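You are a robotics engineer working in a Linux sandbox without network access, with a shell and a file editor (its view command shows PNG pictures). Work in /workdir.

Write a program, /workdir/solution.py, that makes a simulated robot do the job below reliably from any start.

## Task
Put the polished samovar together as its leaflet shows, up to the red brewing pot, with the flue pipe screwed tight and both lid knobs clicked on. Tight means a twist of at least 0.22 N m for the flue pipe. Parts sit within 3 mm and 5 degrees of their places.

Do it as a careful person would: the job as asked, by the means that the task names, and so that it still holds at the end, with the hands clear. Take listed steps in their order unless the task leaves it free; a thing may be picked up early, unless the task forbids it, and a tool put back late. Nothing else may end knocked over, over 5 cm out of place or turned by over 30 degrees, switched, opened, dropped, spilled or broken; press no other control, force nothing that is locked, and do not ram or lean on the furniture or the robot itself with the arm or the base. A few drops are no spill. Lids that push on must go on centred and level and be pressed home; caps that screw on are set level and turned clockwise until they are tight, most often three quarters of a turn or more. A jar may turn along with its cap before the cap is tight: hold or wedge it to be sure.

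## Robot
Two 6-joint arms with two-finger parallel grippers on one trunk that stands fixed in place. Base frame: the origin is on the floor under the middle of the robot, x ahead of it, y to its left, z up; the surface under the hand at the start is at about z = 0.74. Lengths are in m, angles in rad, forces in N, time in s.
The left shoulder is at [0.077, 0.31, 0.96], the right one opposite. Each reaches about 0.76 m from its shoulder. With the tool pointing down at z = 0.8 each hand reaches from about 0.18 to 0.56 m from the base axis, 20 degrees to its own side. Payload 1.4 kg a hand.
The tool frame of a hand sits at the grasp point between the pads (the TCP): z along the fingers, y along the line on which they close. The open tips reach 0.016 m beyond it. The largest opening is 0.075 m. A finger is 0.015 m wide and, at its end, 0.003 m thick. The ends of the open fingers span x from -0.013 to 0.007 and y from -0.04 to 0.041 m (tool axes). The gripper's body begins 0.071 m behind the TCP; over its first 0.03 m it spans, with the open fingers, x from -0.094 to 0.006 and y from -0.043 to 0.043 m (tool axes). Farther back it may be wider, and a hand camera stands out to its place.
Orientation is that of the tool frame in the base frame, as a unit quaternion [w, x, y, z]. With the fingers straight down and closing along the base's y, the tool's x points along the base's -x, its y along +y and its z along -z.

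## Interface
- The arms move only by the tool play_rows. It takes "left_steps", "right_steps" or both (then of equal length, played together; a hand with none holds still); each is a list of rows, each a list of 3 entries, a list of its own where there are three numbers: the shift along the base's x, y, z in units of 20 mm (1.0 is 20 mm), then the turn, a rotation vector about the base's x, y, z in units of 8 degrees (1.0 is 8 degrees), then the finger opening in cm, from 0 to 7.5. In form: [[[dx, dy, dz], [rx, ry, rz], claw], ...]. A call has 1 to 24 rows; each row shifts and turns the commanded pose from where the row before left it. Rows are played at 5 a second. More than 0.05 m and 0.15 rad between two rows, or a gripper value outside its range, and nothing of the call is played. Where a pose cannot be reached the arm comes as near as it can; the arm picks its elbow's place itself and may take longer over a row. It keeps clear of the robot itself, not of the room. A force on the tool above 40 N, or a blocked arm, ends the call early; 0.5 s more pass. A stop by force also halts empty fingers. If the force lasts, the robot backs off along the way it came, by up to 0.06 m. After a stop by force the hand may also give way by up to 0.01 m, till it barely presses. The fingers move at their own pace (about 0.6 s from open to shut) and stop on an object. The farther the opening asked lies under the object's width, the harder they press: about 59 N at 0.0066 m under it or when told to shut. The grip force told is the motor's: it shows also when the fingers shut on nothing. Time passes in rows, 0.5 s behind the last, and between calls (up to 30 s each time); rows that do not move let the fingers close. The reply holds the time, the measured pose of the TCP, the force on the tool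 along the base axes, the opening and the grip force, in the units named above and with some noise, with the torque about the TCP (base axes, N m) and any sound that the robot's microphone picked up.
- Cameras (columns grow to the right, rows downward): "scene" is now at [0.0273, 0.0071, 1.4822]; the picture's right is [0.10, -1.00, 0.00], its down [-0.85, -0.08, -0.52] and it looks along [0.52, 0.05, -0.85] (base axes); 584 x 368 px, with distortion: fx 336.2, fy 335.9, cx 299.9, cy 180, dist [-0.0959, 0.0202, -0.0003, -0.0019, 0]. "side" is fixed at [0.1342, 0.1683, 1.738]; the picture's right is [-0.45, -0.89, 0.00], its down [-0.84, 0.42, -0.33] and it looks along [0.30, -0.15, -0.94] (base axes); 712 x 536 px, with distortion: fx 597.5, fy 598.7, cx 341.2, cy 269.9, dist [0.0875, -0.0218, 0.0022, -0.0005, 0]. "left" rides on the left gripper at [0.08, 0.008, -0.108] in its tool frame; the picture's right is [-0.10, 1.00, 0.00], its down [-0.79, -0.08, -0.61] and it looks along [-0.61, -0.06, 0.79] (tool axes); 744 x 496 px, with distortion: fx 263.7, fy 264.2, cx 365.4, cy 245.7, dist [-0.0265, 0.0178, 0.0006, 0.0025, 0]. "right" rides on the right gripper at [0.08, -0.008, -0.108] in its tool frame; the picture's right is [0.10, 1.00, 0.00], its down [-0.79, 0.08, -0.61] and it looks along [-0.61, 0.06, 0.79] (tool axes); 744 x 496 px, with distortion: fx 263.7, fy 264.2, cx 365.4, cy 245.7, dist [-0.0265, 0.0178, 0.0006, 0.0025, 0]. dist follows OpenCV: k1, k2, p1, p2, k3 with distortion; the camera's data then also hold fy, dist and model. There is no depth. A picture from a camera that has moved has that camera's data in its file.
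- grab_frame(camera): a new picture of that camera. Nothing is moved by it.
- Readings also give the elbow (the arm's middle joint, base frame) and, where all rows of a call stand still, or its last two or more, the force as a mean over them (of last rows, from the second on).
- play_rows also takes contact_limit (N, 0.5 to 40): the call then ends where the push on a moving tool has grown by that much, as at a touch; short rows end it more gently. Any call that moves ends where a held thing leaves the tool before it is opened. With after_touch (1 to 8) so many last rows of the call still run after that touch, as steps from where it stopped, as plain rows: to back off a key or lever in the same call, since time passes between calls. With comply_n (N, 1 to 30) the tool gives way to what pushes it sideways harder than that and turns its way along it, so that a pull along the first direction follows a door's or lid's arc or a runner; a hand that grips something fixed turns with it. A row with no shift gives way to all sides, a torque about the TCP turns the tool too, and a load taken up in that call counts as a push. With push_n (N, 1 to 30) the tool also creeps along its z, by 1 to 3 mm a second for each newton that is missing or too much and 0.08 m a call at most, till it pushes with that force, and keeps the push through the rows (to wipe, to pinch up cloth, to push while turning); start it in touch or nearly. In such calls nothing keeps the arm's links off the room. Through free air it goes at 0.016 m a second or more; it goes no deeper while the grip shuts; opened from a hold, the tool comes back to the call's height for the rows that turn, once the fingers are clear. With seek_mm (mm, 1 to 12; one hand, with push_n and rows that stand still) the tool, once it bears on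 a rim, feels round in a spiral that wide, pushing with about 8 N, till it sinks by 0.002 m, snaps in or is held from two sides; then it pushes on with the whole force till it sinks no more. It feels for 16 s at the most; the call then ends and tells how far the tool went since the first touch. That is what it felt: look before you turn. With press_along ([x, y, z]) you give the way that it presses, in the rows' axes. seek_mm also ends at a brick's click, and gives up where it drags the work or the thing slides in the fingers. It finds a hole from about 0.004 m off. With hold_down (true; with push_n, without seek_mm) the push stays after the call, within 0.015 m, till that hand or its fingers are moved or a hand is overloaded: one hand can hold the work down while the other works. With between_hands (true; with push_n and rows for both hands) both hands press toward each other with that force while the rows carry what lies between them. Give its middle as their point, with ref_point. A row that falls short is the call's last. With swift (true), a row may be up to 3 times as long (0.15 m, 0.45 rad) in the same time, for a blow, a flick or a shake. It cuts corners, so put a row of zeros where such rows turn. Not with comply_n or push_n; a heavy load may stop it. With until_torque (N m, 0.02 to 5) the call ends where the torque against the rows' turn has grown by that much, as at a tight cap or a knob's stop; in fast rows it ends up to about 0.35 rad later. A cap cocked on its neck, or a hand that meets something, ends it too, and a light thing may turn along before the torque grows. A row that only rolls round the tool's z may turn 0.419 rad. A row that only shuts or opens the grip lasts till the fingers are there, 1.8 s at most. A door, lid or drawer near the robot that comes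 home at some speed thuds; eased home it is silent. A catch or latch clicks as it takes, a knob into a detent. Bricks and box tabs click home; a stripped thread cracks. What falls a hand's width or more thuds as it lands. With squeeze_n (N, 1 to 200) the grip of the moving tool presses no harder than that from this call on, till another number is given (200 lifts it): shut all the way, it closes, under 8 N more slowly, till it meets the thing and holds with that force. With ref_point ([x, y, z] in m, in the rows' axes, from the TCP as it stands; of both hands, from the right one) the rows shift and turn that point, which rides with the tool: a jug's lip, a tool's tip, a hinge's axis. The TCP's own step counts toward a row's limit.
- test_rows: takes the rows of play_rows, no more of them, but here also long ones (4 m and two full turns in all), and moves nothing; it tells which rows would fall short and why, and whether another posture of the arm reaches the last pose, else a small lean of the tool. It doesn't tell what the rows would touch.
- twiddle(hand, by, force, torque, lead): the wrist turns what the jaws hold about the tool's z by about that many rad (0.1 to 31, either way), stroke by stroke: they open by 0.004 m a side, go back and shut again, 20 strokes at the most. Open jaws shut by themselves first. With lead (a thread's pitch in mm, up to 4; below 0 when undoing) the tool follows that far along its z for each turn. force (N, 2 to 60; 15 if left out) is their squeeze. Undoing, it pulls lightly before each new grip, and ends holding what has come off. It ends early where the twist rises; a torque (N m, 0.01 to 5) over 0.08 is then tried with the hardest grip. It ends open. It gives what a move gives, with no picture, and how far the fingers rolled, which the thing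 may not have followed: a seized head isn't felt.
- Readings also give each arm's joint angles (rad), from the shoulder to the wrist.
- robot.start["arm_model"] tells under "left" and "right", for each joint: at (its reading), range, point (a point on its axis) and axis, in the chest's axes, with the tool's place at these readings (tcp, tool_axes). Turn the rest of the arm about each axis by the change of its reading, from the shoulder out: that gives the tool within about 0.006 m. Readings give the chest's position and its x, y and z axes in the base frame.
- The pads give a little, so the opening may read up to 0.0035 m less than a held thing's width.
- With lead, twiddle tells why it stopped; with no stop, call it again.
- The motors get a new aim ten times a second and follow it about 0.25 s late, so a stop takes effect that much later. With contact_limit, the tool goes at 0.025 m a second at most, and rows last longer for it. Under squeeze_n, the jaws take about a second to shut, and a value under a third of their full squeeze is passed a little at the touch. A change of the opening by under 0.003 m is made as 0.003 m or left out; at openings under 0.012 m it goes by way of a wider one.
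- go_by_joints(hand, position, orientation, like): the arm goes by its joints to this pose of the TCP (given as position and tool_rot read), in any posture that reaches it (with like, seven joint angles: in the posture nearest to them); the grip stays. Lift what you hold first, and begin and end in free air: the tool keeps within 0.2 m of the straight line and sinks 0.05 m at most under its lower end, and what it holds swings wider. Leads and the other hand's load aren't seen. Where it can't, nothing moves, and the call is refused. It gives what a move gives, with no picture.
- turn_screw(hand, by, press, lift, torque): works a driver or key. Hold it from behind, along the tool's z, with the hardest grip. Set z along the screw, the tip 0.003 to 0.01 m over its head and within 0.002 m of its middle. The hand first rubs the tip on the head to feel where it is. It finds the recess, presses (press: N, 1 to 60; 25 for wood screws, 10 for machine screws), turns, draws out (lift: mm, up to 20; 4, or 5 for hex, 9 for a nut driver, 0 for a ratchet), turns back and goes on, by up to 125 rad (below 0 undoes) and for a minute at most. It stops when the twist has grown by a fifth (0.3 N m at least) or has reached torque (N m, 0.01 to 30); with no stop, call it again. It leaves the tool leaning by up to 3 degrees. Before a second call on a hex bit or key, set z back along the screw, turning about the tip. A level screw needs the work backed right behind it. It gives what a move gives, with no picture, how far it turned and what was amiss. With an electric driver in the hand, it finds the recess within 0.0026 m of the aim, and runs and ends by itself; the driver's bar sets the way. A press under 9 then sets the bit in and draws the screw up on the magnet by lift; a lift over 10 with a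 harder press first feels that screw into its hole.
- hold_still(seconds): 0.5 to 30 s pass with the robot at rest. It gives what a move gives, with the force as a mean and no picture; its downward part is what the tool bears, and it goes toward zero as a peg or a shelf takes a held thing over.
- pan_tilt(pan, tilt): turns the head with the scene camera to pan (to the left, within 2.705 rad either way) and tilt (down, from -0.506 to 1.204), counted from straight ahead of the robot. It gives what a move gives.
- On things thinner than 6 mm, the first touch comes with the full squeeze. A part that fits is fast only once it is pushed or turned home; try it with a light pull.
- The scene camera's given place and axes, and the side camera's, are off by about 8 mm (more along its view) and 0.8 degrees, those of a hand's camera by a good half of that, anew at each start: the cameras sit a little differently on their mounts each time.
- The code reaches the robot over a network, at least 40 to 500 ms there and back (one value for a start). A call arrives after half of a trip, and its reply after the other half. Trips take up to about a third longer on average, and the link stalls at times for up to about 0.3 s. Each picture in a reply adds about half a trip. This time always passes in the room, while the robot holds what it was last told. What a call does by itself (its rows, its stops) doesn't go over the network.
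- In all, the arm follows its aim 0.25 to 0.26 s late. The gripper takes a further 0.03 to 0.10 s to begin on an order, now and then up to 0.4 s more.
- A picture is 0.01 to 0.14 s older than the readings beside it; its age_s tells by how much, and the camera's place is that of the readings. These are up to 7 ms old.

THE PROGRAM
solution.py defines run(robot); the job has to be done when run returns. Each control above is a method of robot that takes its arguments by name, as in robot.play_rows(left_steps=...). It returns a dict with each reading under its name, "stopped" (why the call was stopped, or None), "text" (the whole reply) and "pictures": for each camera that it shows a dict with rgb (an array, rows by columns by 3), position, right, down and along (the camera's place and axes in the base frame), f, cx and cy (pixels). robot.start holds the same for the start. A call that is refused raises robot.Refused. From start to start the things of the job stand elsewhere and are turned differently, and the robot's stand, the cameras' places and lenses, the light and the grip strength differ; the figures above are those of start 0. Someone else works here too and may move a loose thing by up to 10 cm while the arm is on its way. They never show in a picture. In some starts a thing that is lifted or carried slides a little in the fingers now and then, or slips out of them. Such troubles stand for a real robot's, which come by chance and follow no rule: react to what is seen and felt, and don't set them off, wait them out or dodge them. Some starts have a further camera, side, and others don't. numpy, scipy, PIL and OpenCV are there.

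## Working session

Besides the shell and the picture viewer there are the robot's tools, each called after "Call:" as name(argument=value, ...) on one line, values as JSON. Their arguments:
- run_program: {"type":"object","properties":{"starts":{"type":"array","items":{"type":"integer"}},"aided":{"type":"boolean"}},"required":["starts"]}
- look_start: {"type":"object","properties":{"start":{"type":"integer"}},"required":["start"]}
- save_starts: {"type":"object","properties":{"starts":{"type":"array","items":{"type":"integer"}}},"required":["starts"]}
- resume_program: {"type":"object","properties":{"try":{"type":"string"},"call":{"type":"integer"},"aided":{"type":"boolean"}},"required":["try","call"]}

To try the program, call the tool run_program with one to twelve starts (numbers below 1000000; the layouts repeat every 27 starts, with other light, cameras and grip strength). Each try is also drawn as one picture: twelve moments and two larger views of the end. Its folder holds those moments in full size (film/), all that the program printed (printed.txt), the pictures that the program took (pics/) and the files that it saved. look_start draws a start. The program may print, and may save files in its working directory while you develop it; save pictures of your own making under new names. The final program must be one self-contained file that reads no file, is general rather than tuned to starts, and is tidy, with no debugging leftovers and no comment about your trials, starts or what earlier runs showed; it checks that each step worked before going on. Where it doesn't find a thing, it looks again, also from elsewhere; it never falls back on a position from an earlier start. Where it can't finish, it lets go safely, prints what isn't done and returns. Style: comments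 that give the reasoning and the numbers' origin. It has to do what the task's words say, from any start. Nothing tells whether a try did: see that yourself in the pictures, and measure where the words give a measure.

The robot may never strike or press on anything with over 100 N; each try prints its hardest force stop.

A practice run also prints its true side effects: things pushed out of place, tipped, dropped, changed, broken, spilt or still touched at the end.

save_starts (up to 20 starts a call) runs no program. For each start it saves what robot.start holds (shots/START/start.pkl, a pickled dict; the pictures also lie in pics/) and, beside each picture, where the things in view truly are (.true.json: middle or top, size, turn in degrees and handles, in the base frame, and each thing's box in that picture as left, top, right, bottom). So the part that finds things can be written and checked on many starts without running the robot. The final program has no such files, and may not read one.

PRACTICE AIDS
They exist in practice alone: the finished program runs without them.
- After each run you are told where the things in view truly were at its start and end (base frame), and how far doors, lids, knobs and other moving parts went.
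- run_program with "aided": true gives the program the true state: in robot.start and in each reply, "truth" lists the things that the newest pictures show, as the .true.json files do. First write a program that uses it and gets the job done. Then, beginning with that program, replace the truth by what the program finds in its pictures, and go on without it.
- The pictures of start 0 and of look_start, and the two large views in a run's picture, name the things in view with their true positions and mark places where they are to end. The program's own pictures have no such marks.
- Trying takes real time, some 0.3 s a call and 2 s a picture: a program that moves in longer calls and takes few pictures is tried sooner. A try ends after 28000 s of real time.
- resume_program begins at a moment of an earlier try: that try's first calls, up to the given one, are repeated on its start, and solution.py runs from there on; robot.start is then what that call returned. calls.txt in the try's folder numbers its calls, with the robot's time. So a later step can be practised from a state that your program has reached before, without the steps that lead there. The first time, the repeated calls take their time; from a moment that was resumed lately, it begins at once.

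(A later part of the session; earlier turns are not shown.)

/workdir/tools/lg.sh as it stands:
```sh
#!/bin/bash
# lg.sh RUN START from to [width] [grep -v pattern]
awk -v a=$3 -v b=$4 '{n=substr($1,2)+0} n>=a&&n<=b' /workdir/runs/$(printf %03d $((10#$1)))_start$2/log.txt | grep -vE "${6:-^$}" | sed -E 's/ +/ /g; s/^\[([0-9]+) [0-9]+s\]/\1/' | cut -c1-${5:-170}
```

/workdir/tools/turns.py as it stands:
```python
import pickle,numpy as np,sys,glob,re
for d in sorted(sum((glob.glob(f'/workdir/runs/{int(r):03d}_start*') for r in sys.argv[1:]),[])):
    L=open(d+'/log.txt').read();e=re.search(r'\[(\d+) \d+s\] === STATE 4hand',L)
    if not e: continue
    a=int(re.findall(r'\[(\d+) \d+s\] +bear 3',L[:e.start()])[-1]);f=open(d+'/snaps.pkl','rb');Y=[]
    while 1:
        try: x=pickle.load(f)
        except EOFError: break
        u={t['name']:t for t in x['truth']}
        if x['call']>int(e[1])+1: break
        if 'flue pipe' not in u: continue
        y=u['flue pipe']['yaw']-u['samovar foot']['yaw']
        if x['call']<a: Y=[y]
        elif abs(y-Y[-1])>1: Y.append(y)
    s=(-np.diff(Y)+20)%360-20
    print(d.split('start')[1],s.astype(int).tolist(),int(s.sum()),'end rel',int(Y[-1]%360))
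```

Call:
run_program(starts=[75,81,82,83,84,85,86,87,88,89,90,91], aided=true)

```text
start 75: the program ran to its end; ended at 1272 s after 766 calls; force stops 0; side effects: none; picture: runs/032_start75/film.png
truly, at the start (base frame, m): samovar foot middle [0.524, 0.014, 0.776], turned -19.0 degrees; vent ring middle [0.339, 0.033, 0.752], turned 152.0 degrees; samovar urn middle [0.486, 0.205, 0.796], turned -90.0 degrees; tap key middle [0.713, -0.37, 0.767], turned 103.0 degrees; samovar handle middle [0.642, -0.206, 0.757], turned -85.0 degrees; samovar handle middle [0.647, -0.266, 0.757], turned -85.0 degrees; samovar lid middle [0.481, -0.192, 0.753], turned -103.0 degrees; samovar crown middle [0.36, -0.173, 0.754], turned 3.0 degrees; red brewing pot middle [0.329, -0.343, 0.769], turned 108.0 degrees; brewing pot lid middle [0.437, -0.387, 0.754], turned 101.0 degrees; flue pipe middle [0.601, 0.197, 0.757], turned 74.0 degrees; lid knob middle [0.336, -0.242, 0.749], turned -133.0 degrees; lid knob middle [0.416, 0.073, 0.749], turned -169.0 degrees; large gear middle [0.365, 0.605, 0.764], turned -90.0 degrees; gear cover middle [0.475, 0.57, 0.754], turned -90.0 degrees; paddle beater middle [0.605, 0.5, 0.809], turned -90.0 degrees
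truly, at the end (base frame, m): samovar foot middle [0.346, 0.031, 0.776], turned -43.0 degrees; vent ring middle [0.347, 0.031, 0.782], turned 155.0 degrees; samovar urn middle [0.328, 0.009, 0.843], turned -42.0 degrees; tap key middle [0.289, -0.033, 0.841], turned 140.0 degrees; samovar handle middle [0.407, -0.024, 0.877], turned -42.0 degrees; samovar handle middle [0.286, 0.084, 0.877], turned -42.0 degrees; samovar lid middle [0.346, 0.031, 0.906], turned -42.0 degrees; samovar crown middle [0.346, 0.032, 0.933], turned 21.0 degrees; red brewing pot middle [0.346, 0.032, 0.97], turned -42.0 degrees; brewing pot lid middle [0.346, 0.033, 1.006], turned 164.0 degrees; flue pipe middle [0.346, 0.031, 0.866], turned 124.0 degrees; lid knob middle [0.379, 0.002, 0.916], turned -115.0 degrees; lid knob middle [0.313, 0.06, 0.916], turned 180.0 degrees; large gear middle [0.365, 0.605, 0.764], turned -90.0 degrees; gear cover middle [0.475, 0.57, 0.754], turned -90.0 degrees
OK 2.0 cpu 80 ['46:the urn is not where it was seen']

start 81: the program ran to its end; ended at 1396 s after 783 calls; force stops 0; side effects: none; picture: runs/032_start81/film.png
truly, at the start (base frame, m): samovar foot middle [0.468, 0.079, 0.776], turned -87.0 degrees; vent ring middle [0.314, 0.321, 0.752], turned -174.0 degrees; samovar urn middle [0.468, 0.327, 0.796], turned 89.0 degrees; tap key middle [0.534, -0.236, 0.767], turned -174.0 degrees; samovar handle middle [0.614, -0.128, 0.757], turned -82.0 degrees; samovar handle middle [0.622, -0.187, 0.757], turned -82.0 degrees; samovar lid middle [0.477, -0.068, 0.753], turned -88.0 degrees; samovar crown middle [0.341, 0.108, 0.754], turned 119.0 degrees; red brewing pot middle [0.349, -0.198, 0.769], turned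 -78.0 degrees; brewing pot lid middle [0.443, -0.225, 0.754], turned -106.0 degrees; flue pipe middle [0.618, 0.058, 0.757], turned -62.0 degrees; lid knob middle [0.603, 0.169, 0.749], turned 15.0 degrees; lid knob middle [0.476, 0.206, 0.749], turned -122.0 degrees; polishing holder middle [0.614, -0.127, 0.753], turned -82.0 degrees
truly, at the end (base frame, m): samovar foot middle [0.348, 0.033, 0.776], turned -107.0 degrees; vent ring middle [0.347, 0.033, 0.782], turned -70.0 degrees; samovar urn middle [0.326, 0.013, 0.843], turned -47.0 degrees; tap key middle [0.284, -0.025, 0.841], turned 132.0 degrees; samovar handle middle [0.403, -0.025, 0.877], turned -47.0 degrees; samovar handle middle [0.291, 0.091, 0.877], turned -47.0 degrees; samovar lid middle [0.347, 0.032, 0.906], turned -47.0 degrees; samovar crown middle [0.348, 0.032, 0.933], turned 88.0 degrees; red brewing pot middle [0.348, 0.033, 0.97], turned -48.0 degrees; brewing pot lid middle [0.348, 0.034, 1.006], turned -48.0 degrees; flue pipe middle [0.348, 0.033, 0.866], turned 86.0 degrees; lid knob middle [0.377, 0.0, 0.916], turned -17.0 degrees; lid knob middle [0.317, 0.064, 0.916], turned -153.0 degrees; large gear middle [0.365, 0.705, 0.764], turned -90.0 degrees; gear cover middle [0.475, 0.67, 0.754], turned -90.0 degrees
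OK 2.2 cpu 80 ['29:the foot is not where it was seen', '217:stopped in row 7 (left hand): the held thing']

start 82: the program ran to its end; ended at 984 s after 720 calls; force stops 0; side effects: none; picture: runs/032_start82/film.png
truly, at the start (base frame, m): samovar foot middle [0.461, 0.005, 0.776], turned -21.0 degrees; vent ring middle [0.341, 0.15, 0.752], turned 63.0 degrees; samovar urn middle [0.334, 0.301, 0.796], turned -93.0 degrees; tap key middle [0.357, -0.394, 0.767], turned 20.0 degrees; samovar handle middle [0.533, -0.199, 0.757], turned -92.0 degrees; samovar handle middle [0.531, -0.259, 0.757], turned -92.0 degrees; samovar lid middle [0.365, -0.159, 0.753], turned -92.0 degrees; samovar crown middle [0.231, -0.134, 0.754], turned -60.0 degrees; red brewing pot middle [0.285, -0.331, 0.769], turned -87.0 degrees; brewing pot lid middle [0.446, -0.343, 0.754], turned 114.0 degrees; flue pipe middle [0.283, 0.024, 0.757], turned -166.0 degrees; lid knob middle [0.464, 0.161, 0.749], turned 129.0 degrees; lid knob middle [0.444, -0.285, 0.749], turned -92.0 degrees; polishing holder middle [0.533, -0.199, 0.753], turned -92.0 degrees
truly, at the end (base frame, m): samovar foot middle [0.343, 0.028, 0.776], turned -41.0 degrees; vent ring middle [0.343, 0.029, 0.782], turned 79.0 degrees; samovar urn middle [0.322, 0.008, 0.843], turned -44.0 degrees; tap key middle [0.282, -0.032, 0.841], turned 136.0 degrees; samovar handle middle [0.399, -0.028, 0.877], turned -44.0 degrees; samovar handle middle [0.284, 0.085, 0.877], turned -44.0 degrees; samovar lid middle [0.343, 0.029, 0.906], turned -44.0 degrees; samovar crown middle [0.343, 0.027, 0.933], turned 106.0 degrees; red brewing pot middle [0.344, 0.028, 0.97], turned -44.0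 degrees; brewing pot lid middle [0.344, 0.028, 1.006], turned 174.0 degrees; flue pipe middle [0.343, 0.028, 0.866], turned 107.0 degrees; lid knob middle [0.311, 0.059, 0.916], turned 99.0 degrees; lid knob middle [0.374, -0.002, 0.916], turned -91.0 degrees; large gear middle [0.265, 0.605, 0.764], turned -90.0 degrees; gear cover middle [0.375, 0.57, 0.754], turned -90.0 degrees; paddle beater middle [0.505, 0.58, 0.809], turned -90.0 degrees
OK 2.3 cpu 70 []

start 83: the program ran to its end; ended at 1271 s after 756 calls; force stops 0; side effects: none; picture: runs/032_start83/film.png
truly, at the start (base frame, m): samovar foot middle [0.458, 0.075, 0.776], turned -159.0 degrees; vent ring middle [0.616, 0.136, 0.752], turned 127.0 degrees; samovar urn middle [0.415, 0.338, 0.796], turned -75.0 degrees; tap key middle [0.666, 0.05, 0.767], turned 163.0 degrees; samovar handle middle [0.628, -0.144, 0.757], turned -97.0 degrees; samovar handle middle [0.62, -0.203, 0.757], turned -97.0 degrees; samovar lid middle [0.494, -0.148, 0.753], turned -92.0 degrees; samovar crown middle [0.311, -0.011, 0.754], turned -118.0 degrees; red brewing pot middle [0.344, -0.146, 0.769], turned -59.0 degrees; brewing pot lid middle [0.41, -0.255, 0.754], turned 90.0 degrees; flue pipe middle [0.626, 0.308, 0.757], turned -10.0 degrees; lid knob middle [0.606, 0.035, 0.749], turned -149.0 degrees; lid knob middle [0.336, 0.179, 0.749], turned -113.0 degrees; polishing holder middle [0.628, -0.143, 0.753], turned -97.0 degrees
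truly, at the end (base frame, m): samovar foot middle [0.345, 0.027, 0.776], turned -162.0 degrees; vent ring middle [0.344, 0.028, 0.782], turned 100.0 degrees; samovar urn middle [0.325, 0.006, 0.843], turned -42.0 degrees; tap key middle [0.286, -0.036, 0.841], turned 138.0 degrees; samovar handle middle [0.405, -0.026, 0.877], turned -42.0 degrees; samovar handle middle [0.285, 0.082, 0.877], turned -42.0 degrees; samovar lid middle [0.344, 0.027, 0.906], turned -42.0 degrees; samovar crown middle [0.344, 0.028, 0.933], turned -70.0 degrees; red brewing pot middle [0.344, 0.029, 0.97], turned -42.0 degrees; brewing pot lid middle [0.344, 0.029, 1.006], turned 167.0 degrees; flue pipe middle [0.345, 0.027, 0.866], turned -161.0 degrees; lid knob middle [0.377, -0.003, 0.916], turned -162.0 degrees; lid knob middle [0.312, 0.057, 0.916], turned -142.0 degrees; large gear middle [0.365, 0.705, 0.764], turned -90.0 degrees
OK 2.2 cpu 75 ['16:the lid is not where it was seen']

start 84: the program ran to its end; ended at 1189 s after 871 calls; force stops 0; side effects: none; picture: runs/032_start84/film.png
truly, at the start (base frame, m): samovar foot middle [0.481, 0.178, 0.776], turned 138.0 degrees; vent ring middle [0.337, 0.138, 0.752], turned 67.0 degrees; samovar urn middle [0.371, 0.367, 0.796], turned -13.0 degrees; tap key middle [0.385, 0.067, 0.767], turned -4.0 degrees; samovar handle middle [0.684, 0.186, 0.757], turned -40.0 degrees; samovar handle middle [0.729, 0.147, 0.757], turned -40.0 degrees; samovar lid middle [0.599, 0.081, 0.753], turned -50.0 degrees; samovar crown middle [0.447, 0.023, 0.754], turned -45.0 degrees; red brewing pot middle [0.566, -0.116, 0.769], turned -24.0 degrees; brewing pot lid middle [0.685, 0.007, 0.754], turned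 112.0 degrees; flue pipe middle [0.221, 0.24, 0.757], turned -71.0 degrees; lid knob middle [0.542, 0.321, 0.749], turned -94.0 degrees; lid knob middle [0.527, 0.429, 0.749], turned 122.0 degrees; polishing holder middle [0.683, 0.186, 0.753], turned -40.0 degrees
truly, at the end (base frame, m): samovar foot middle [0.378, 0.1, 0.776], turned 117.0 degrees; vent ring middle [0.378, 0.1, 0.782], turned 65.0 degrees; samovar urn middle [0.354, 0.115, 0.843], turned -123.0 degrees; tap key middle [0.307, 0.146, 0.841], turned 58.0 degrees; samovar handle middle [0.335, 0.032, 0.877], turned -123.0 degrees; samovar handle middle [0.424, 0.167, 0.877], turned -123.0 degrees; samovar lid middle [0.378, 0.1, 0.906], turned -123.0 degrees; samovar crown middle [0.377, 0.099, 0.933], turned -79.0 degrees; red brewing pot middle [0.377, 0.1, 0.97], turned -123.0 degrees; brewing pot lid middle [0.378, 0.101, 1.006], turned 138.0 degrees; flue pipe middle [0.378, 0.1, 0.866], turned 133.0 degrees; lid knob middle [0.402, 0.137, 0.916], turned -59.0 degrees; lid knob middle [0.354, 0.063, 0.916], turned 14.0 degrees; paddle beater middle [0.216, 0.64, 0.809], turned -45.0 degrees; paddle beater middle [0.159, 0.697, 0.809], turned -45.0 degrees; beater holder middle [0.188, 0.668, 0.792], turned -45.0 degrees
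OK 2.1 cpu 80 ['255:the right hand falls short']

start 85: the program ran to its end; ended at 1154 s after 807 calls; force stops 0; side effects: none; picture: runs/032_start85/film.png
truly, at the start (base frame, m): samovar foot middle [0.453, -0.009, 0.776], turned -92.0 degrees; vent ring middle [0.312, -0.005, 0.752], turned 21.0 degrees; samovar urn middle [0.45, 0.284, 0.796], turned -156.0 degrees; tap key middle [0.555, 0.013, 0.767], turned -128.0 degrees; samovar handle middle [0.565, -0.223, 0.757], turned -93.0 degrees; samovar handle middle [0.562, -0.283, 0.757], turned -93.0 degrees; samovar lid middle [0.427, -0.156, 0.753], turned -80.0 degrees; samovar crown middle [0.295, -0.094, 0.754], turned 77.0 degrees; red brewing pot middle [0.268, -0.258, 0.769], turned 138.0 degrees; brewing pot lid middle [0.477, -0.323, 0.754], turned -145.0 degrees; flue pipe middle [0.442, 0.105, 0.757], turned 3.0 degrees; lid knob middle [0.281, 0.181, 0.749], turned -43.0 degrees; lid knob middle [0.606, -0.053, 0.749], turned -31.0 degrees; large gear middle [0.315, 0.605, 0.764], turned -90.0 degrees; gear cover middle [0.425, 0.57, 0.754], turned -90.0 degrees; paddle beater middle [0.555, 0.5, 0.809], turned -90.0 degrees
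truly, at the end (base frame, m): samovar foot middle [0.324, 0.03, 0.776], turned -102.0 degrees; vent ring middle [0.324, 0.031, 0.782], turned 26.0 degrees; samovar urn middle [0.305, 0.009, 0.843], turned -41.0 degrees; tap key middle [0.267, -0.034, 0.841], turned -41.0 degrees; samovar handle middle [0.385, -0.021, 0.877], turned -41.0 degrees; samovar handle middle [0.261, 0.084, 0.877], turned -41.0 degrees; samovar lid middle [0.325, 0.031, 0.906], turned -40.0 degrees; samovar crown middle [0.323, 0.03, 0.933], turned 82.0 degrees; red brewing pot middle [0.324, 0.03, 0.97], turned -40.0 degrees; brewing pot lid middle [0.325, 0.03, 1.006], turned -95.0 degrees; flue pipe middle [0.324, 0.03, 0.866], turned -32.0 degrees; lid knob middle [0.291, 0.059, 0.916], turned 23.0 degrees; lid knob middle [0.358, 0.002, 0.916], turned 49.0 degrees; large gear middle [0.315, 0.605, 0.764], turned -90.0 degrees; gear cover middle [0.425, 0.57, 0.754], turned -90.0 degrees
OK 2.1 cpu 76 ['190:the urn has shifted in the fingers', '727:the brewing pot does not sit right']

start 86: the program ran to its end; ended at 1144 s after 788 calls; force stops 0; side effects: none; picture: runs/032_start86/film.png
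truly, at the start (base frame, m): samovar foot middle [0.52, 0.092, 0.776], turned 119.0 degrees; vent ring middle [0.32, 0.18, 0.752], turned -90.0 degrees; samovar urn middle [0.51, 0.322, 0.796], turned -173.0 degrees; tap key middle [0.296, -0.103, 0.767], turned 49.0 degrees; samovar handle middle [0.575, -0.14, 0.757], turned -73.0 degrees; samovar handle middle [0.593, -0.197, 0.757], turned -73.0 degrees; samovar lid middle [0.401, -0.135, 0.753], turned -85.0 degrees; samovar crown middle [0.288, 0.008, 0.754], turned 120.0 degrees; red brewing pot middle [0.318, -0.274, 0.769], turned -156.0 degrees; brewing pot lid middle [0.498, -0.288, 0.754], turned 102.0 degrees; flue pipe middle [0.355, 0.113, 0.757], turned 168.0 degrees; lid knob middle [0.258, 0.223, 0.749], turned -98.0 degrees; lid knob middle [0.462, -0.034, 0.749], turned 49.0 degrees; polishing holder middle [0.575, -0.139, 0.753], turned -73.0 degrees
truly, at the end (base frame, m): samovar foot middle [0.339, 0.016, 0.776], turned 80.0 degrees; vent ring middle [0.339, 0.017, 0.782], turned -41.0 degrees; samovar urn middle [0.32, -0.005, 0.843], turned -40.0 degrees; tap key middle [0.284, -0.049, 0.841], turned -40.0 degrees; samovar handle middle [0.4, -0.036, 0.877], turned -40.0 degrees; samovar handle middle [0.277, 0.069, 0.877], turned -40.0 degrees; samovar lid middle [0.339, 0.016, 0.906], turned -40.0 degrees; samovar crown middle [0.339, 0.016, 0.933], turned 124.0 degrees; red brewing pot middle [0.339, 0.016, 0.97], turned -40.0 degrees; brewing pot lid middle [0.34, 0.017, 1.006], turned 152.0 degrees; flue pipe middle [0.339, 0.016, 0.866], turned 95.0 degrees; lid knob middle [0.305, 0.044, 0.916], turned 177.0 degrees; lid knob middle [0.373, -0.012, 0.916], turned -8.0 degrees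; large gear middle [0.315, 0.655, 0.764], turned -90.0 degrees; gear cover middle [0.425, 0.62, 0.754], turned -90.0 degrees
OK 1.4 cpu 79 []

start 87: the program ran to its end; ended at 1033 s after 732 calls; force stops 0; side effects: none; picture: runs/032_start87/film.png
truly, at the start (base frame, m): samovar foot middle [0.448, 0.219, 0.776], turned 81.0 degrees; vent ring middle [0.587, 0.187, 0.752], turned -126.0 degrees; samovar urn middle [0.439, 0.539, 0.796], turned -174.0 degrees; tap key middle [0.563, -0.18, 0.767], turned -175.0 degrees; samovar handle middle [0.59, -0.017, 0.757], turned -91.0 degrees; samovar handle middle [0.589, -0.077, 0.757], turned -91.0 degrees; samovar lid middle [0.467, 0.064, 0.753], turned -92.0 degrees; samovar crown middle [0.346, -0.002, 0.754], turned 85.0 degrees; red brewing pot middle [0.442, -0.123, 0.769], turned -120.0 degrees; brewing pot lid middle [0.694, -0.109, 0.754], turned -134.0 degrees; flue pipe middle [0.611, 0.367, 0.757], turned -140.0 degrees; lid knob middle [0.374, 0.099, 0.749], turned -141.0 degrees; lid knob middle [0.437, 0.325, 0.749], turned 109.0 degrees; large gear middle [0.365, 0.805, 0.764], turned -90.0 degrees; gear cover middle [0.475, 0.77, 0.754], turned -90.0 degrees
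truly, at the end (base frame, m): samovar foot middle [0.343, 0.119, 0.776], turned 86.0 degrees; vent ring middle [0.344, 0.118, 0.782], turned -176.0 degrees; samovar urn middle [0.328, 0.095, 0.843], turned -36.0 degrees; tap key middle [0.293, 0.049, 0.841], turned 146.0 degrees; samovar handle middle [0.41, 0.072, 0.877], turned -36.0 degrees; samovar handle middle [0.279, 0.166, 0.877], turned -36.0 degrees; samovar lid middle [0.344, 0.119, 0.906], turned -35.0 degrees; samovar crown middle [0.343, 0.119, 0.933], turned 153.0 degrees; red brewing pot middle [0.344, 0.119, 0.97], turned -36.0 degrees; brewing pot lid middle [0.344, 0.119, 1.006], turned -94.0 degrees; flue pipe middle [0.343, 0.119, 0.866], turned -143.0 degrees; lid knob middle [0.379, 0.093, 0.916], turned -163.0 degrees; lid knob middle [0.308, 0.144, 0.916], turned 73.0 degrees; large gear middle [0.365, 0.805, 0.764], turned -90.0 degrees
OK 2.0 cpu 70 []

start 88: the program ran to its end; ended at 1334 s after 871 calls; force stops 0; side effects: none; picture: runs/032_start88/film.png
truly, at the start (base frame, m): samovar foot middle [0.498, 0.124, 0.776], turned 86.0 degrees; vent ring middle [0.583, 0.382, 0.752], turned 4.0 degrees; samovar urn middle [0.424, 0.389, 0.796], turned -9.0 degrees; tap key middle [0.296, 0.202, 0.767], turned 127.0 degrees; samovar handle middle [0.579, -0.059, 0.757], turned -92.0 degrees; samovar handle middle [0.577, -0.119, 0.757], turned -92.0 degrees; samovar lid middle [0.44, -0.015, 0.753], turned -90.0 degrees; samovar crown middle [0.321, 0.029, 0.754], turned -126.0 degrees; red brewing pot middle [0.394, -0.137, 0.769], turned 0.0 degrees; brewing pot lid middle [0.283, -0.228, 0.754], turned 140.0 degrees; flue pipe middle [0.61,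 0.29, 0.757], turned 74.0 degrees; lid knob middle [0.359, 0.115, 0.749], turned 24.0 degrees; lid knob middle [0.323, -0.044, 0.749], turned -18.0 degrees; polishing holder middle [0.579, -0.059, 0.753], turned -92.0 degrees
truly, at the end (base frame, m): samovar foot middle [0.339, 0.011, 0.776], turned 20.0 degrees; vent ring middle [0.338, 0.012, 0.782], turned -69.0 degrees; samovar urn middle [0.318, -0.01, 0.843], turned -43.0 degrees; tap key middle [0.279, -0.051, 0.841], turned -44.0 degrees; samovar handle middle [0.397, -0.043, 0.877], turned -44.0 degrees; samovar handle middle [0.279, 0.068, 0.877], turned -43.0 degrees; samovar lid middle [0.338, 0.012, 0.906], turned 137.0 degrees; samovar crown middle [0.339, 0.01, 0.933], turned -83.0 degrees; red brewing pot middle [0.338, 0.009, 0.97], turned -44.0 degrees; brewing pot lid middle [0.339, 0.009, 1.006], turned 156.0 degrees; flue pipe middle [0.339, 0.011, 0.866], turned 67.0 degrees; lid knob middle [0.37, -0.018, 0.916], turned 69.0 degrees; lid knob middle [0.306, 0.042, 0.916], turned -18.0 degrees; large gear middle [0.315, 0.755, 0.764], turned -90.0 degrees; gear cover middle [0.425, 0.72, 0.754], turned -90.0 degrees
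OK 2.2 cpu 91 ['43:the crown has been moved']

start 89: the program ran to its end; ended at 988 s after 663 calls; force stops 0; side effects: none; picture: runs/032_start89/film.png
truly, at the start (base frame, m): samovar foot middle [0.487, 0.033, 0.776], turned -98.0 degrees; vent ring middle [0.321, 0.168, 0.752], turned -15.0 degrees; samovar urn middle [0.513, 0.348, 0.796], turned 21.0 degrees; tap key middle [0.511, -0.319, 0.767], turned -130.0 degrees; samovar handle middle [0.591, -0.179, 0.757], turned -66.0 degrees; samovar handle middle [0.615, -0.234, 0.757], turned -66.0 degrees; samovar lid middle [0.44, -0.115, 0.753], turned -90.0 degrees; samovar crown middle [0.302, -0.162, 0.754], turned -135.0 degrees; red brewing pot middle [0.297, -0.299, 0.769], turned 170.0 degrees; brewing pot lid middle [0.442, -0.279, 0.754], turned 53.0 degrees; flue pipe middle [0.321, 0.307, 0.757], turned -67.0 degrees; lid knob middle [0.556, 0.192, 0.749], turned -125.0 degrees; lid knob middle [0.466, 0.158, 0.749], turned -24.0 degrees; polishing holder middle [0.591, -0.179, 0.753], turned -66.0 degrees; gear cover middle [0.425, 0.62, 0.754], turned -90.0 degrees; large gear middle [0.315, 0.655, 0.764], turned -90.0 degrees
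truly, at the end (base frame, m): samovar foot middle [0.341, 0.031, 0.776], turned -101.0 degrees; vent ring middle [0.341, 0.032, 0.782], turned -25.0 degrees; samovar urn middle [0.322, 0.01, 0.843], turned -39.0 degrees; tap key middle [0.286, -0.034, 0.841], turned -39.0 degrees; samovar handle middle [0.403, -0.019, 0.877], turned -39.0 degrees; samovar handle middle [0.278, 0.083, 0.877], turned -39.0 degrees; samovar lid middle [0.341, 0.032, 0.906], turned -39.0 degrees; samovar crown middle [0.341, 0.031, 0.933], turned -115.0 degrees; red brewing pot middle [0.341, 0.032, 0.97], turned -40.0 degrees; brewing pot lid middle [0.341, 0.033, 1.006], turned 73.0 degrees; flue pipe middle [0.341, 0.031, 0.866], turned -111.0 degrees; lid knob middle [0.375, 0.005, 0.916], turned -149.0 degrees; lid knob middle [0.307, 0.06, 0.916], turned -49.0 degrees; large gear middle [0.315, 0.655, 0.764], turned -90.0 degrees; gear cover middle [0.425, 0.62, 0.754], turned -90.0 degrees
OK 2.0 cpu 66 []

start 90: the program ran to its end; ended at 1044 s after 770 calls; force stops 0; side effects: none; picture: runs/032_start90/film.png
truly, at the start (base frame, m): samovar foot middle [0.474, 0.072, 0.776], turned -106.0 degrees; vent ring middle [0.334, 0.075, 0.752], turned 43.0 degrees; samovar urn middle [0.461, 0.378, 0.796], turned 165.0 degrees; tap key middle [0.602, -0.265, 0.767], turned -17.0 degrees; samovar handle middle [0.65, -0.122, 0.757], turned -70.0 degrees; samovar handle middle [0.671, -0.178, 0.757], turned -70.0 degrees; samovar lid middle [0.482, -0.094, 0.753], turned -77.0 degrees; samovar crown middle [0.338, -0.078, 0.754], turned 152.0 degrees; red brewing pot middle [0.388, -0.282, 0.769], turned -107.0 degrees; brewing pot lid middle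 [0.495, -0.33, 0.754], turned 50.0 degrees; flue pipe middle [0.633, 0.113, 0.757], turned 48.0 degrees; lid knob middle [0.375, -0.168, 0.749], turned -143.0 degrees; lid knob middle [0.486, 0.207, 0.749], turned -22.0 degrees; polishing holder middle [0.65, -0.121, 0.753], turned -70.0 degrees
truly, at the end (base frame, m): samovar foot middle [0.347, 0.028, 0.776], turned -101.0 degrees; vent ring middle [0.346, 0.028, 0.782], turned 47.0 degrees; samovar urn middle [0.327, 0.006, 0.843], turned -40.0 degrees; tap key middle [0.289, -0.038, 0.841], turned -39.0 degrees; samovar handle middle [0.407, -0.024, 0.877], turned -41.0 degrees; samovar handle middle [0.283, 0.081, 0.877], turned -40.0 degrees; samovar lid middle [0.347, 0.028, 0.906], turned -40.0 degrees; samovar crown middle [0.346, 0.028, 0.933], turned 157.0 degrees; red brewing pot middle [0.347, 0.029, 0.97], turned -40.0 degrees; brewing pot lid middle [0.347, 0.028, 1.006], turned 114.0 degrees; flue pipe middle [0.347, 0.028, 0.866], turned 124.0 degrees; lid knob middle [0.313, 0.057, 0.916], turned -49.0 degrees; lid knob middle [0.38, 0.0, 0.916], turned -46.0 degrees; large gear middle [0.365, 0.655, 0.764], turned -90.0 degrees; gear cover middle [0.475, 0.62, 0.754], turned -90.0 degrees
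CHECK key:2.7mm,1d,t0 cpu 73 ['581:the lid knob has been moved']

start 91: the program ran to its end; ended at 1270 s after 809 calls; force stops 0; side effects: none; picture: runs/032_start91/film.png
truly, at the start (base frame, m): samovar foot middle [0.588, 0.143, 0.776], turned -67.0 degrees; vent ring middle [0.366, 0.234, 0.752], turned -14.0 degrees; samovar urn middle [0.446, 0.464, 0.796], turned 159.0 degrees; tap key middle [0.525, -0.148, 0.767], turned -155.0 degrees; samovar handle middle [0.659, -0.078, 0.757], turned -88.0 degrees; samovar handle middle [0.661, -0.138, 0.757], turned -88.0 degrees; samovar lid middle [0.49, -0.023, 0.753], turned -91.0 degrees; samovar crown middle [0.316, -0.026, 0.754], turned -10.0 degrees; red brewing pot middle [0.363, -0.157, 0.769], turned -1.0 degrees; brewing pot lid middle [0.434, 0.097, 0.754], turned -92.0 degrees; flue pipe middle [0.622, 0.33, 0.757], turned -83.0 degrees; lid knob middle [0.337, 0.082, 0.749], turned -89.0 degrees; lid knob middle [0.436, 0.21, 0.749], turned 21.0 degrees
truly, at the end (base frame, m): samovar foot middle [0.354, 0.032, 0.776], turned -102.0 degrees; vent ring middle [0.355, 0.032, 0.782], turned -26.0 degrees; samovar urn middle [0.335, 0.01, 0.843], turned -42.0 degrees; tap key middle [0.296, -0.031, 0.841], turned 138.0 degrees; samovar handle middle [0.415, -0.022, 0.877], turned -42.0 degrees; samovar handle middle [0.294, 0.085, 0.877], turned -42.0 degrees; samovar lid middle [0.354, 0.031, 0.906], turned -41.0 degrees; samovar crown middle [0.354, 0.032, 0.933], turned -23.0 degrees; red brewing pot middle [0.354, 0.032, 0.97], turned -42.0 degrees; brewing pot lid middle [0.354, 0.032, 1.006], turned -134.0 degrees; flue pipe middle [0.354, 0.032, 0.866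], turned 140.0 degrees; lid knob middle [0.387, 0.002, 0.916], turned -177.0 degrees; lid knob middle [0.321, 0.06, 0.916], turned -5.0 degrees; large gear middle [0.365, 0.755, 0.764], turned -90.0 degrees
OK 1.5 cpu 85 ['22:the crown is not where it was seen']
```

```bash
cd /workdir; sh tools/lg.sh 32 84 246 262 210; echo; sh tools/lg.sh 32 85 712 730 250 "glide|way"; echo; sh tools/lg.sh 32 75 4 50 150 "way|VIEW" | cut -c1-150; python tools/turns.py 32 2>&1 | tail -13 | cut -c1-150
```

```text
247 opening 30.0 width 30.1 0.1
248 glide l err [ 0.9 -0.9 1.9] z 935.3 [-0.7, 0.4, -2.0] 
250 look lr pipe64 key66 pot69 hold76 | foot q72 d0.1,0.0 [380.2 89.1 740. ] t0.1 true [377. 100.] [740. 812.] t0 y117.0 | urn q73 d3.3,0.6 [381.1 89.2 787.4] t0.1 true [354. 115.] [787. 899.] t0 y-123.0
250 SITS urn [-0.5 0.7 0.4 0. -0.1 0.2]
250 SITS urn [-0.5 0.7 0.4 0. -0.1 0.2]
250 === STATE 3pipe cpu 34
251 look s urn68 pipe69 foot80 pot74 lid82 key70 crow72
251 MOVE pipe right cost 13.7 tilt 43 w 34 from [223.9 228.8] to [364. 358.9 757. ]
251 way l 1 [ 1.3 -0.1 1.8 1.2 0. 0. ]
253 way r 3 [ 1.2 0.8 1.5 0.1 -0.5 -0.5]
254 TEXT right hand out of reach, approached as far as the arm can: row 19 (row 19: the arm would meet the robot's body; short by 0.022 m and 0.0 rad)
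255 PRINT Trying again: the right hand falls short
257 opening 44.0 width 44.0 0.1
258 glide r err [-0.3 -0.8 -3.1] z 918.0 [-0.5, 0.7, -2.0] 
259 look s pipe68 hold75 pot68 lid72 hand65 hand64 cap80 knob78
259 MOVE pipe right cost 13.6 tilt 43 w 34 from [223.9 228.8] to [364. 358.9 757. ]
259 way r 1 [ 1.2 0.8 1.5 0.1 -0.5 -0.5]
261 look r urn36 pipe76 key63
262 glide r err [ 1. -1.3 0.1] z 795.3 [-2.6, -8.0, 0.7] L 

713 look rl urn61 lid81 urn75 lid79 | crown q71 d0.0,0.0 [326.7 19.8 919.3] t0.1 true [324. 30.] [919. 948.] t0 y81.0 | pot q64 d0.0,0.0 [327.3 20.5 952.2] t0.1 true [324. 32.] [ 950. 1013.] t2 y-41.0
719 look rl urn63 lid82 urn75 lid78 | crown q68 d0.0,0.0 [326.7 19.9 919.3] t0.1 true [324. 30.] [919. 948.] t0 y81.0 | pot q64 d0.0,0.0 [327. 20.2 951.8] t0.1 true [324. 32.] [ 949. 1013.] t2 y-41.0
722 bear 3 z 941.2 [-0.5, -1.4, 0.5]
724 opening 75.0 width 75.0 0.0
727 look rl urn65 lid78 urn75 lid78 | crown q60 d5.4,0.1 [327.3 14.4 919.3] t0.1 true [323. 31.] [919. 948.] t0 y81.0 | pot q63 d5.1,3.4 [326. 19.6 941.1] t1.2 true [322. 32.] [941. 999.] t0 y-41.0
727 SITS pot [-3.9 2.9 -0.3 0.2 -1.2 0.4]
727 PRINT Trying again: the brewing pot does not sit right
729 opening 75.0 width 75.0 0.0

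4 TEXT taken
4 look s 
4 HEADING -0.4 leaflet 7.1
6 look l urn75 foot78 hold78 ring77 lid75 pot68 crow75 knob83 cap71 knob83 | FIND pipe NO
9 look r urn69 lid76 hold78 foot76 crow79 ring81 cap71 key76 hand73 hand67 knob81 knob84 | FIND pipe NO
11 look r urn70 | FIND pipe NO
15 look l urn70 foot71 hold73 key72 hand54 hand72 | FIND pipe [599.8 197.7 757. ]
15 TRUNK [-5.9 0.1 -0.6 0. 0. 0. ]
18 look r lid74 crow78 | TURN cap lead 78.3 yaw 33 t0 true [ 437. -387.] [740. 769.] t0 y101.0
20 look r hold71 lid74 | TURN key lead 24.0 yaw -77 t0 true [ 713. -370.] [740. 795.] t0 y103.0
22 look r lid68 crow78 | TURN pot lead 43.5 yaw 108 t0 true [ 329. -343.] [740. 798.] t0 y108.0
24 look r hold75 key66 | TURN handle lead 34.7 yaw -175 t90 true [ 647. -266.] [747. 767.] t14 y-85.0
26 look r pot65 lid73 | TURN knob lead 44.4 yaw 135 t0 true [ 336. -242.] [740. 759.] t0 y-133.0
28 look r hold76 hand75 | TURN handle lead 37.6 yaw -175 t90 true [ 642. -206.] [747. 767.] t14 y-85.0
30 look r hold77 cap74 | TURN lid lead 8.0 yaw 77 t0 true [ 481. -192.] [740. 766.] t0 y-103.0
32 look r lid81 foot73 | TURN crown lead 107.0 yaw -176 t0 true [ 360. -173.] [740. 769.] t0 y3.0
36 look l urn7 ring81 lid64 | TURN foot lead 6.2 yaw 40 t0 true [524. 14.] [740. 812.] t0 y-19.0
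38 look l urn3 foot74 lid82 | urn q3 d0.0,0.0 [513.2 204.8 740.2] t0.0 true [510. 296.] [740. 852.] t0 y-91.0 | TURN ring lead 127.7 yaw 120 t0 true [
41 look r foot78 hold78 | TURN knob lead 31.6 yaw 157 t0 true [416. 73.] [740. 759.] t0 y-169.0
43 look r foot84 | TURN pipe lead 11.1 yaw 73 t90 true [601. 197.] [740. 774.] t90 y74.0
45 look r pipe83 | TURN urn NOFIT lead 0.0 yaw -90 t0 true [510. 296.] [740. 852.] t0 y-91.0 | urn q13 d0.0,0.0 [513.3 204.9 740.2] t0.0 true [510. 29
46 look r pipe81 | FIND urn [537.7 295.2 796.1]
46 PRINT Trying again: the urn is not where it was seen
48 glide r err [ 0.6 1.5 -1.5] z 966.3 [4.2, 4.9, -0.2] 
49 look s urn62 hold74 foot84 pipe81 ring68 key69 hand57 cap29 hand57
75 [189, 222, 226, 222, 225, 11] 1095 end rel 167
81 [206, 220, 224, 220, 223, 3] 1096 end rel 193
82 [17, 222, 225, 220, 222, 189] 1095 end rel 148
83 [206, 225, 216, 222, 224] 1093 end rel 1
84 [33, 222, 224, 222, 222, 172] 1095 end rel 16
85 [51, 218, 221, 225, 221, 151] 1087 end rel 70
86 [224, 224, 216, 216, 215] 1095 end rel 15
87 [51, 224, 220, 221, 224, 172] 1112 end rel 131
88 [206, 224, 215, 217, 276] 1138 end rel 46
89 [189, 223, 225, 222, 233] 1092 end rel 350
90 [17, 224, 221, 223, 220, 189] 1094 end rel 225
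91 [206, 224, 217, 221, 225] 1093 end rel 242
```

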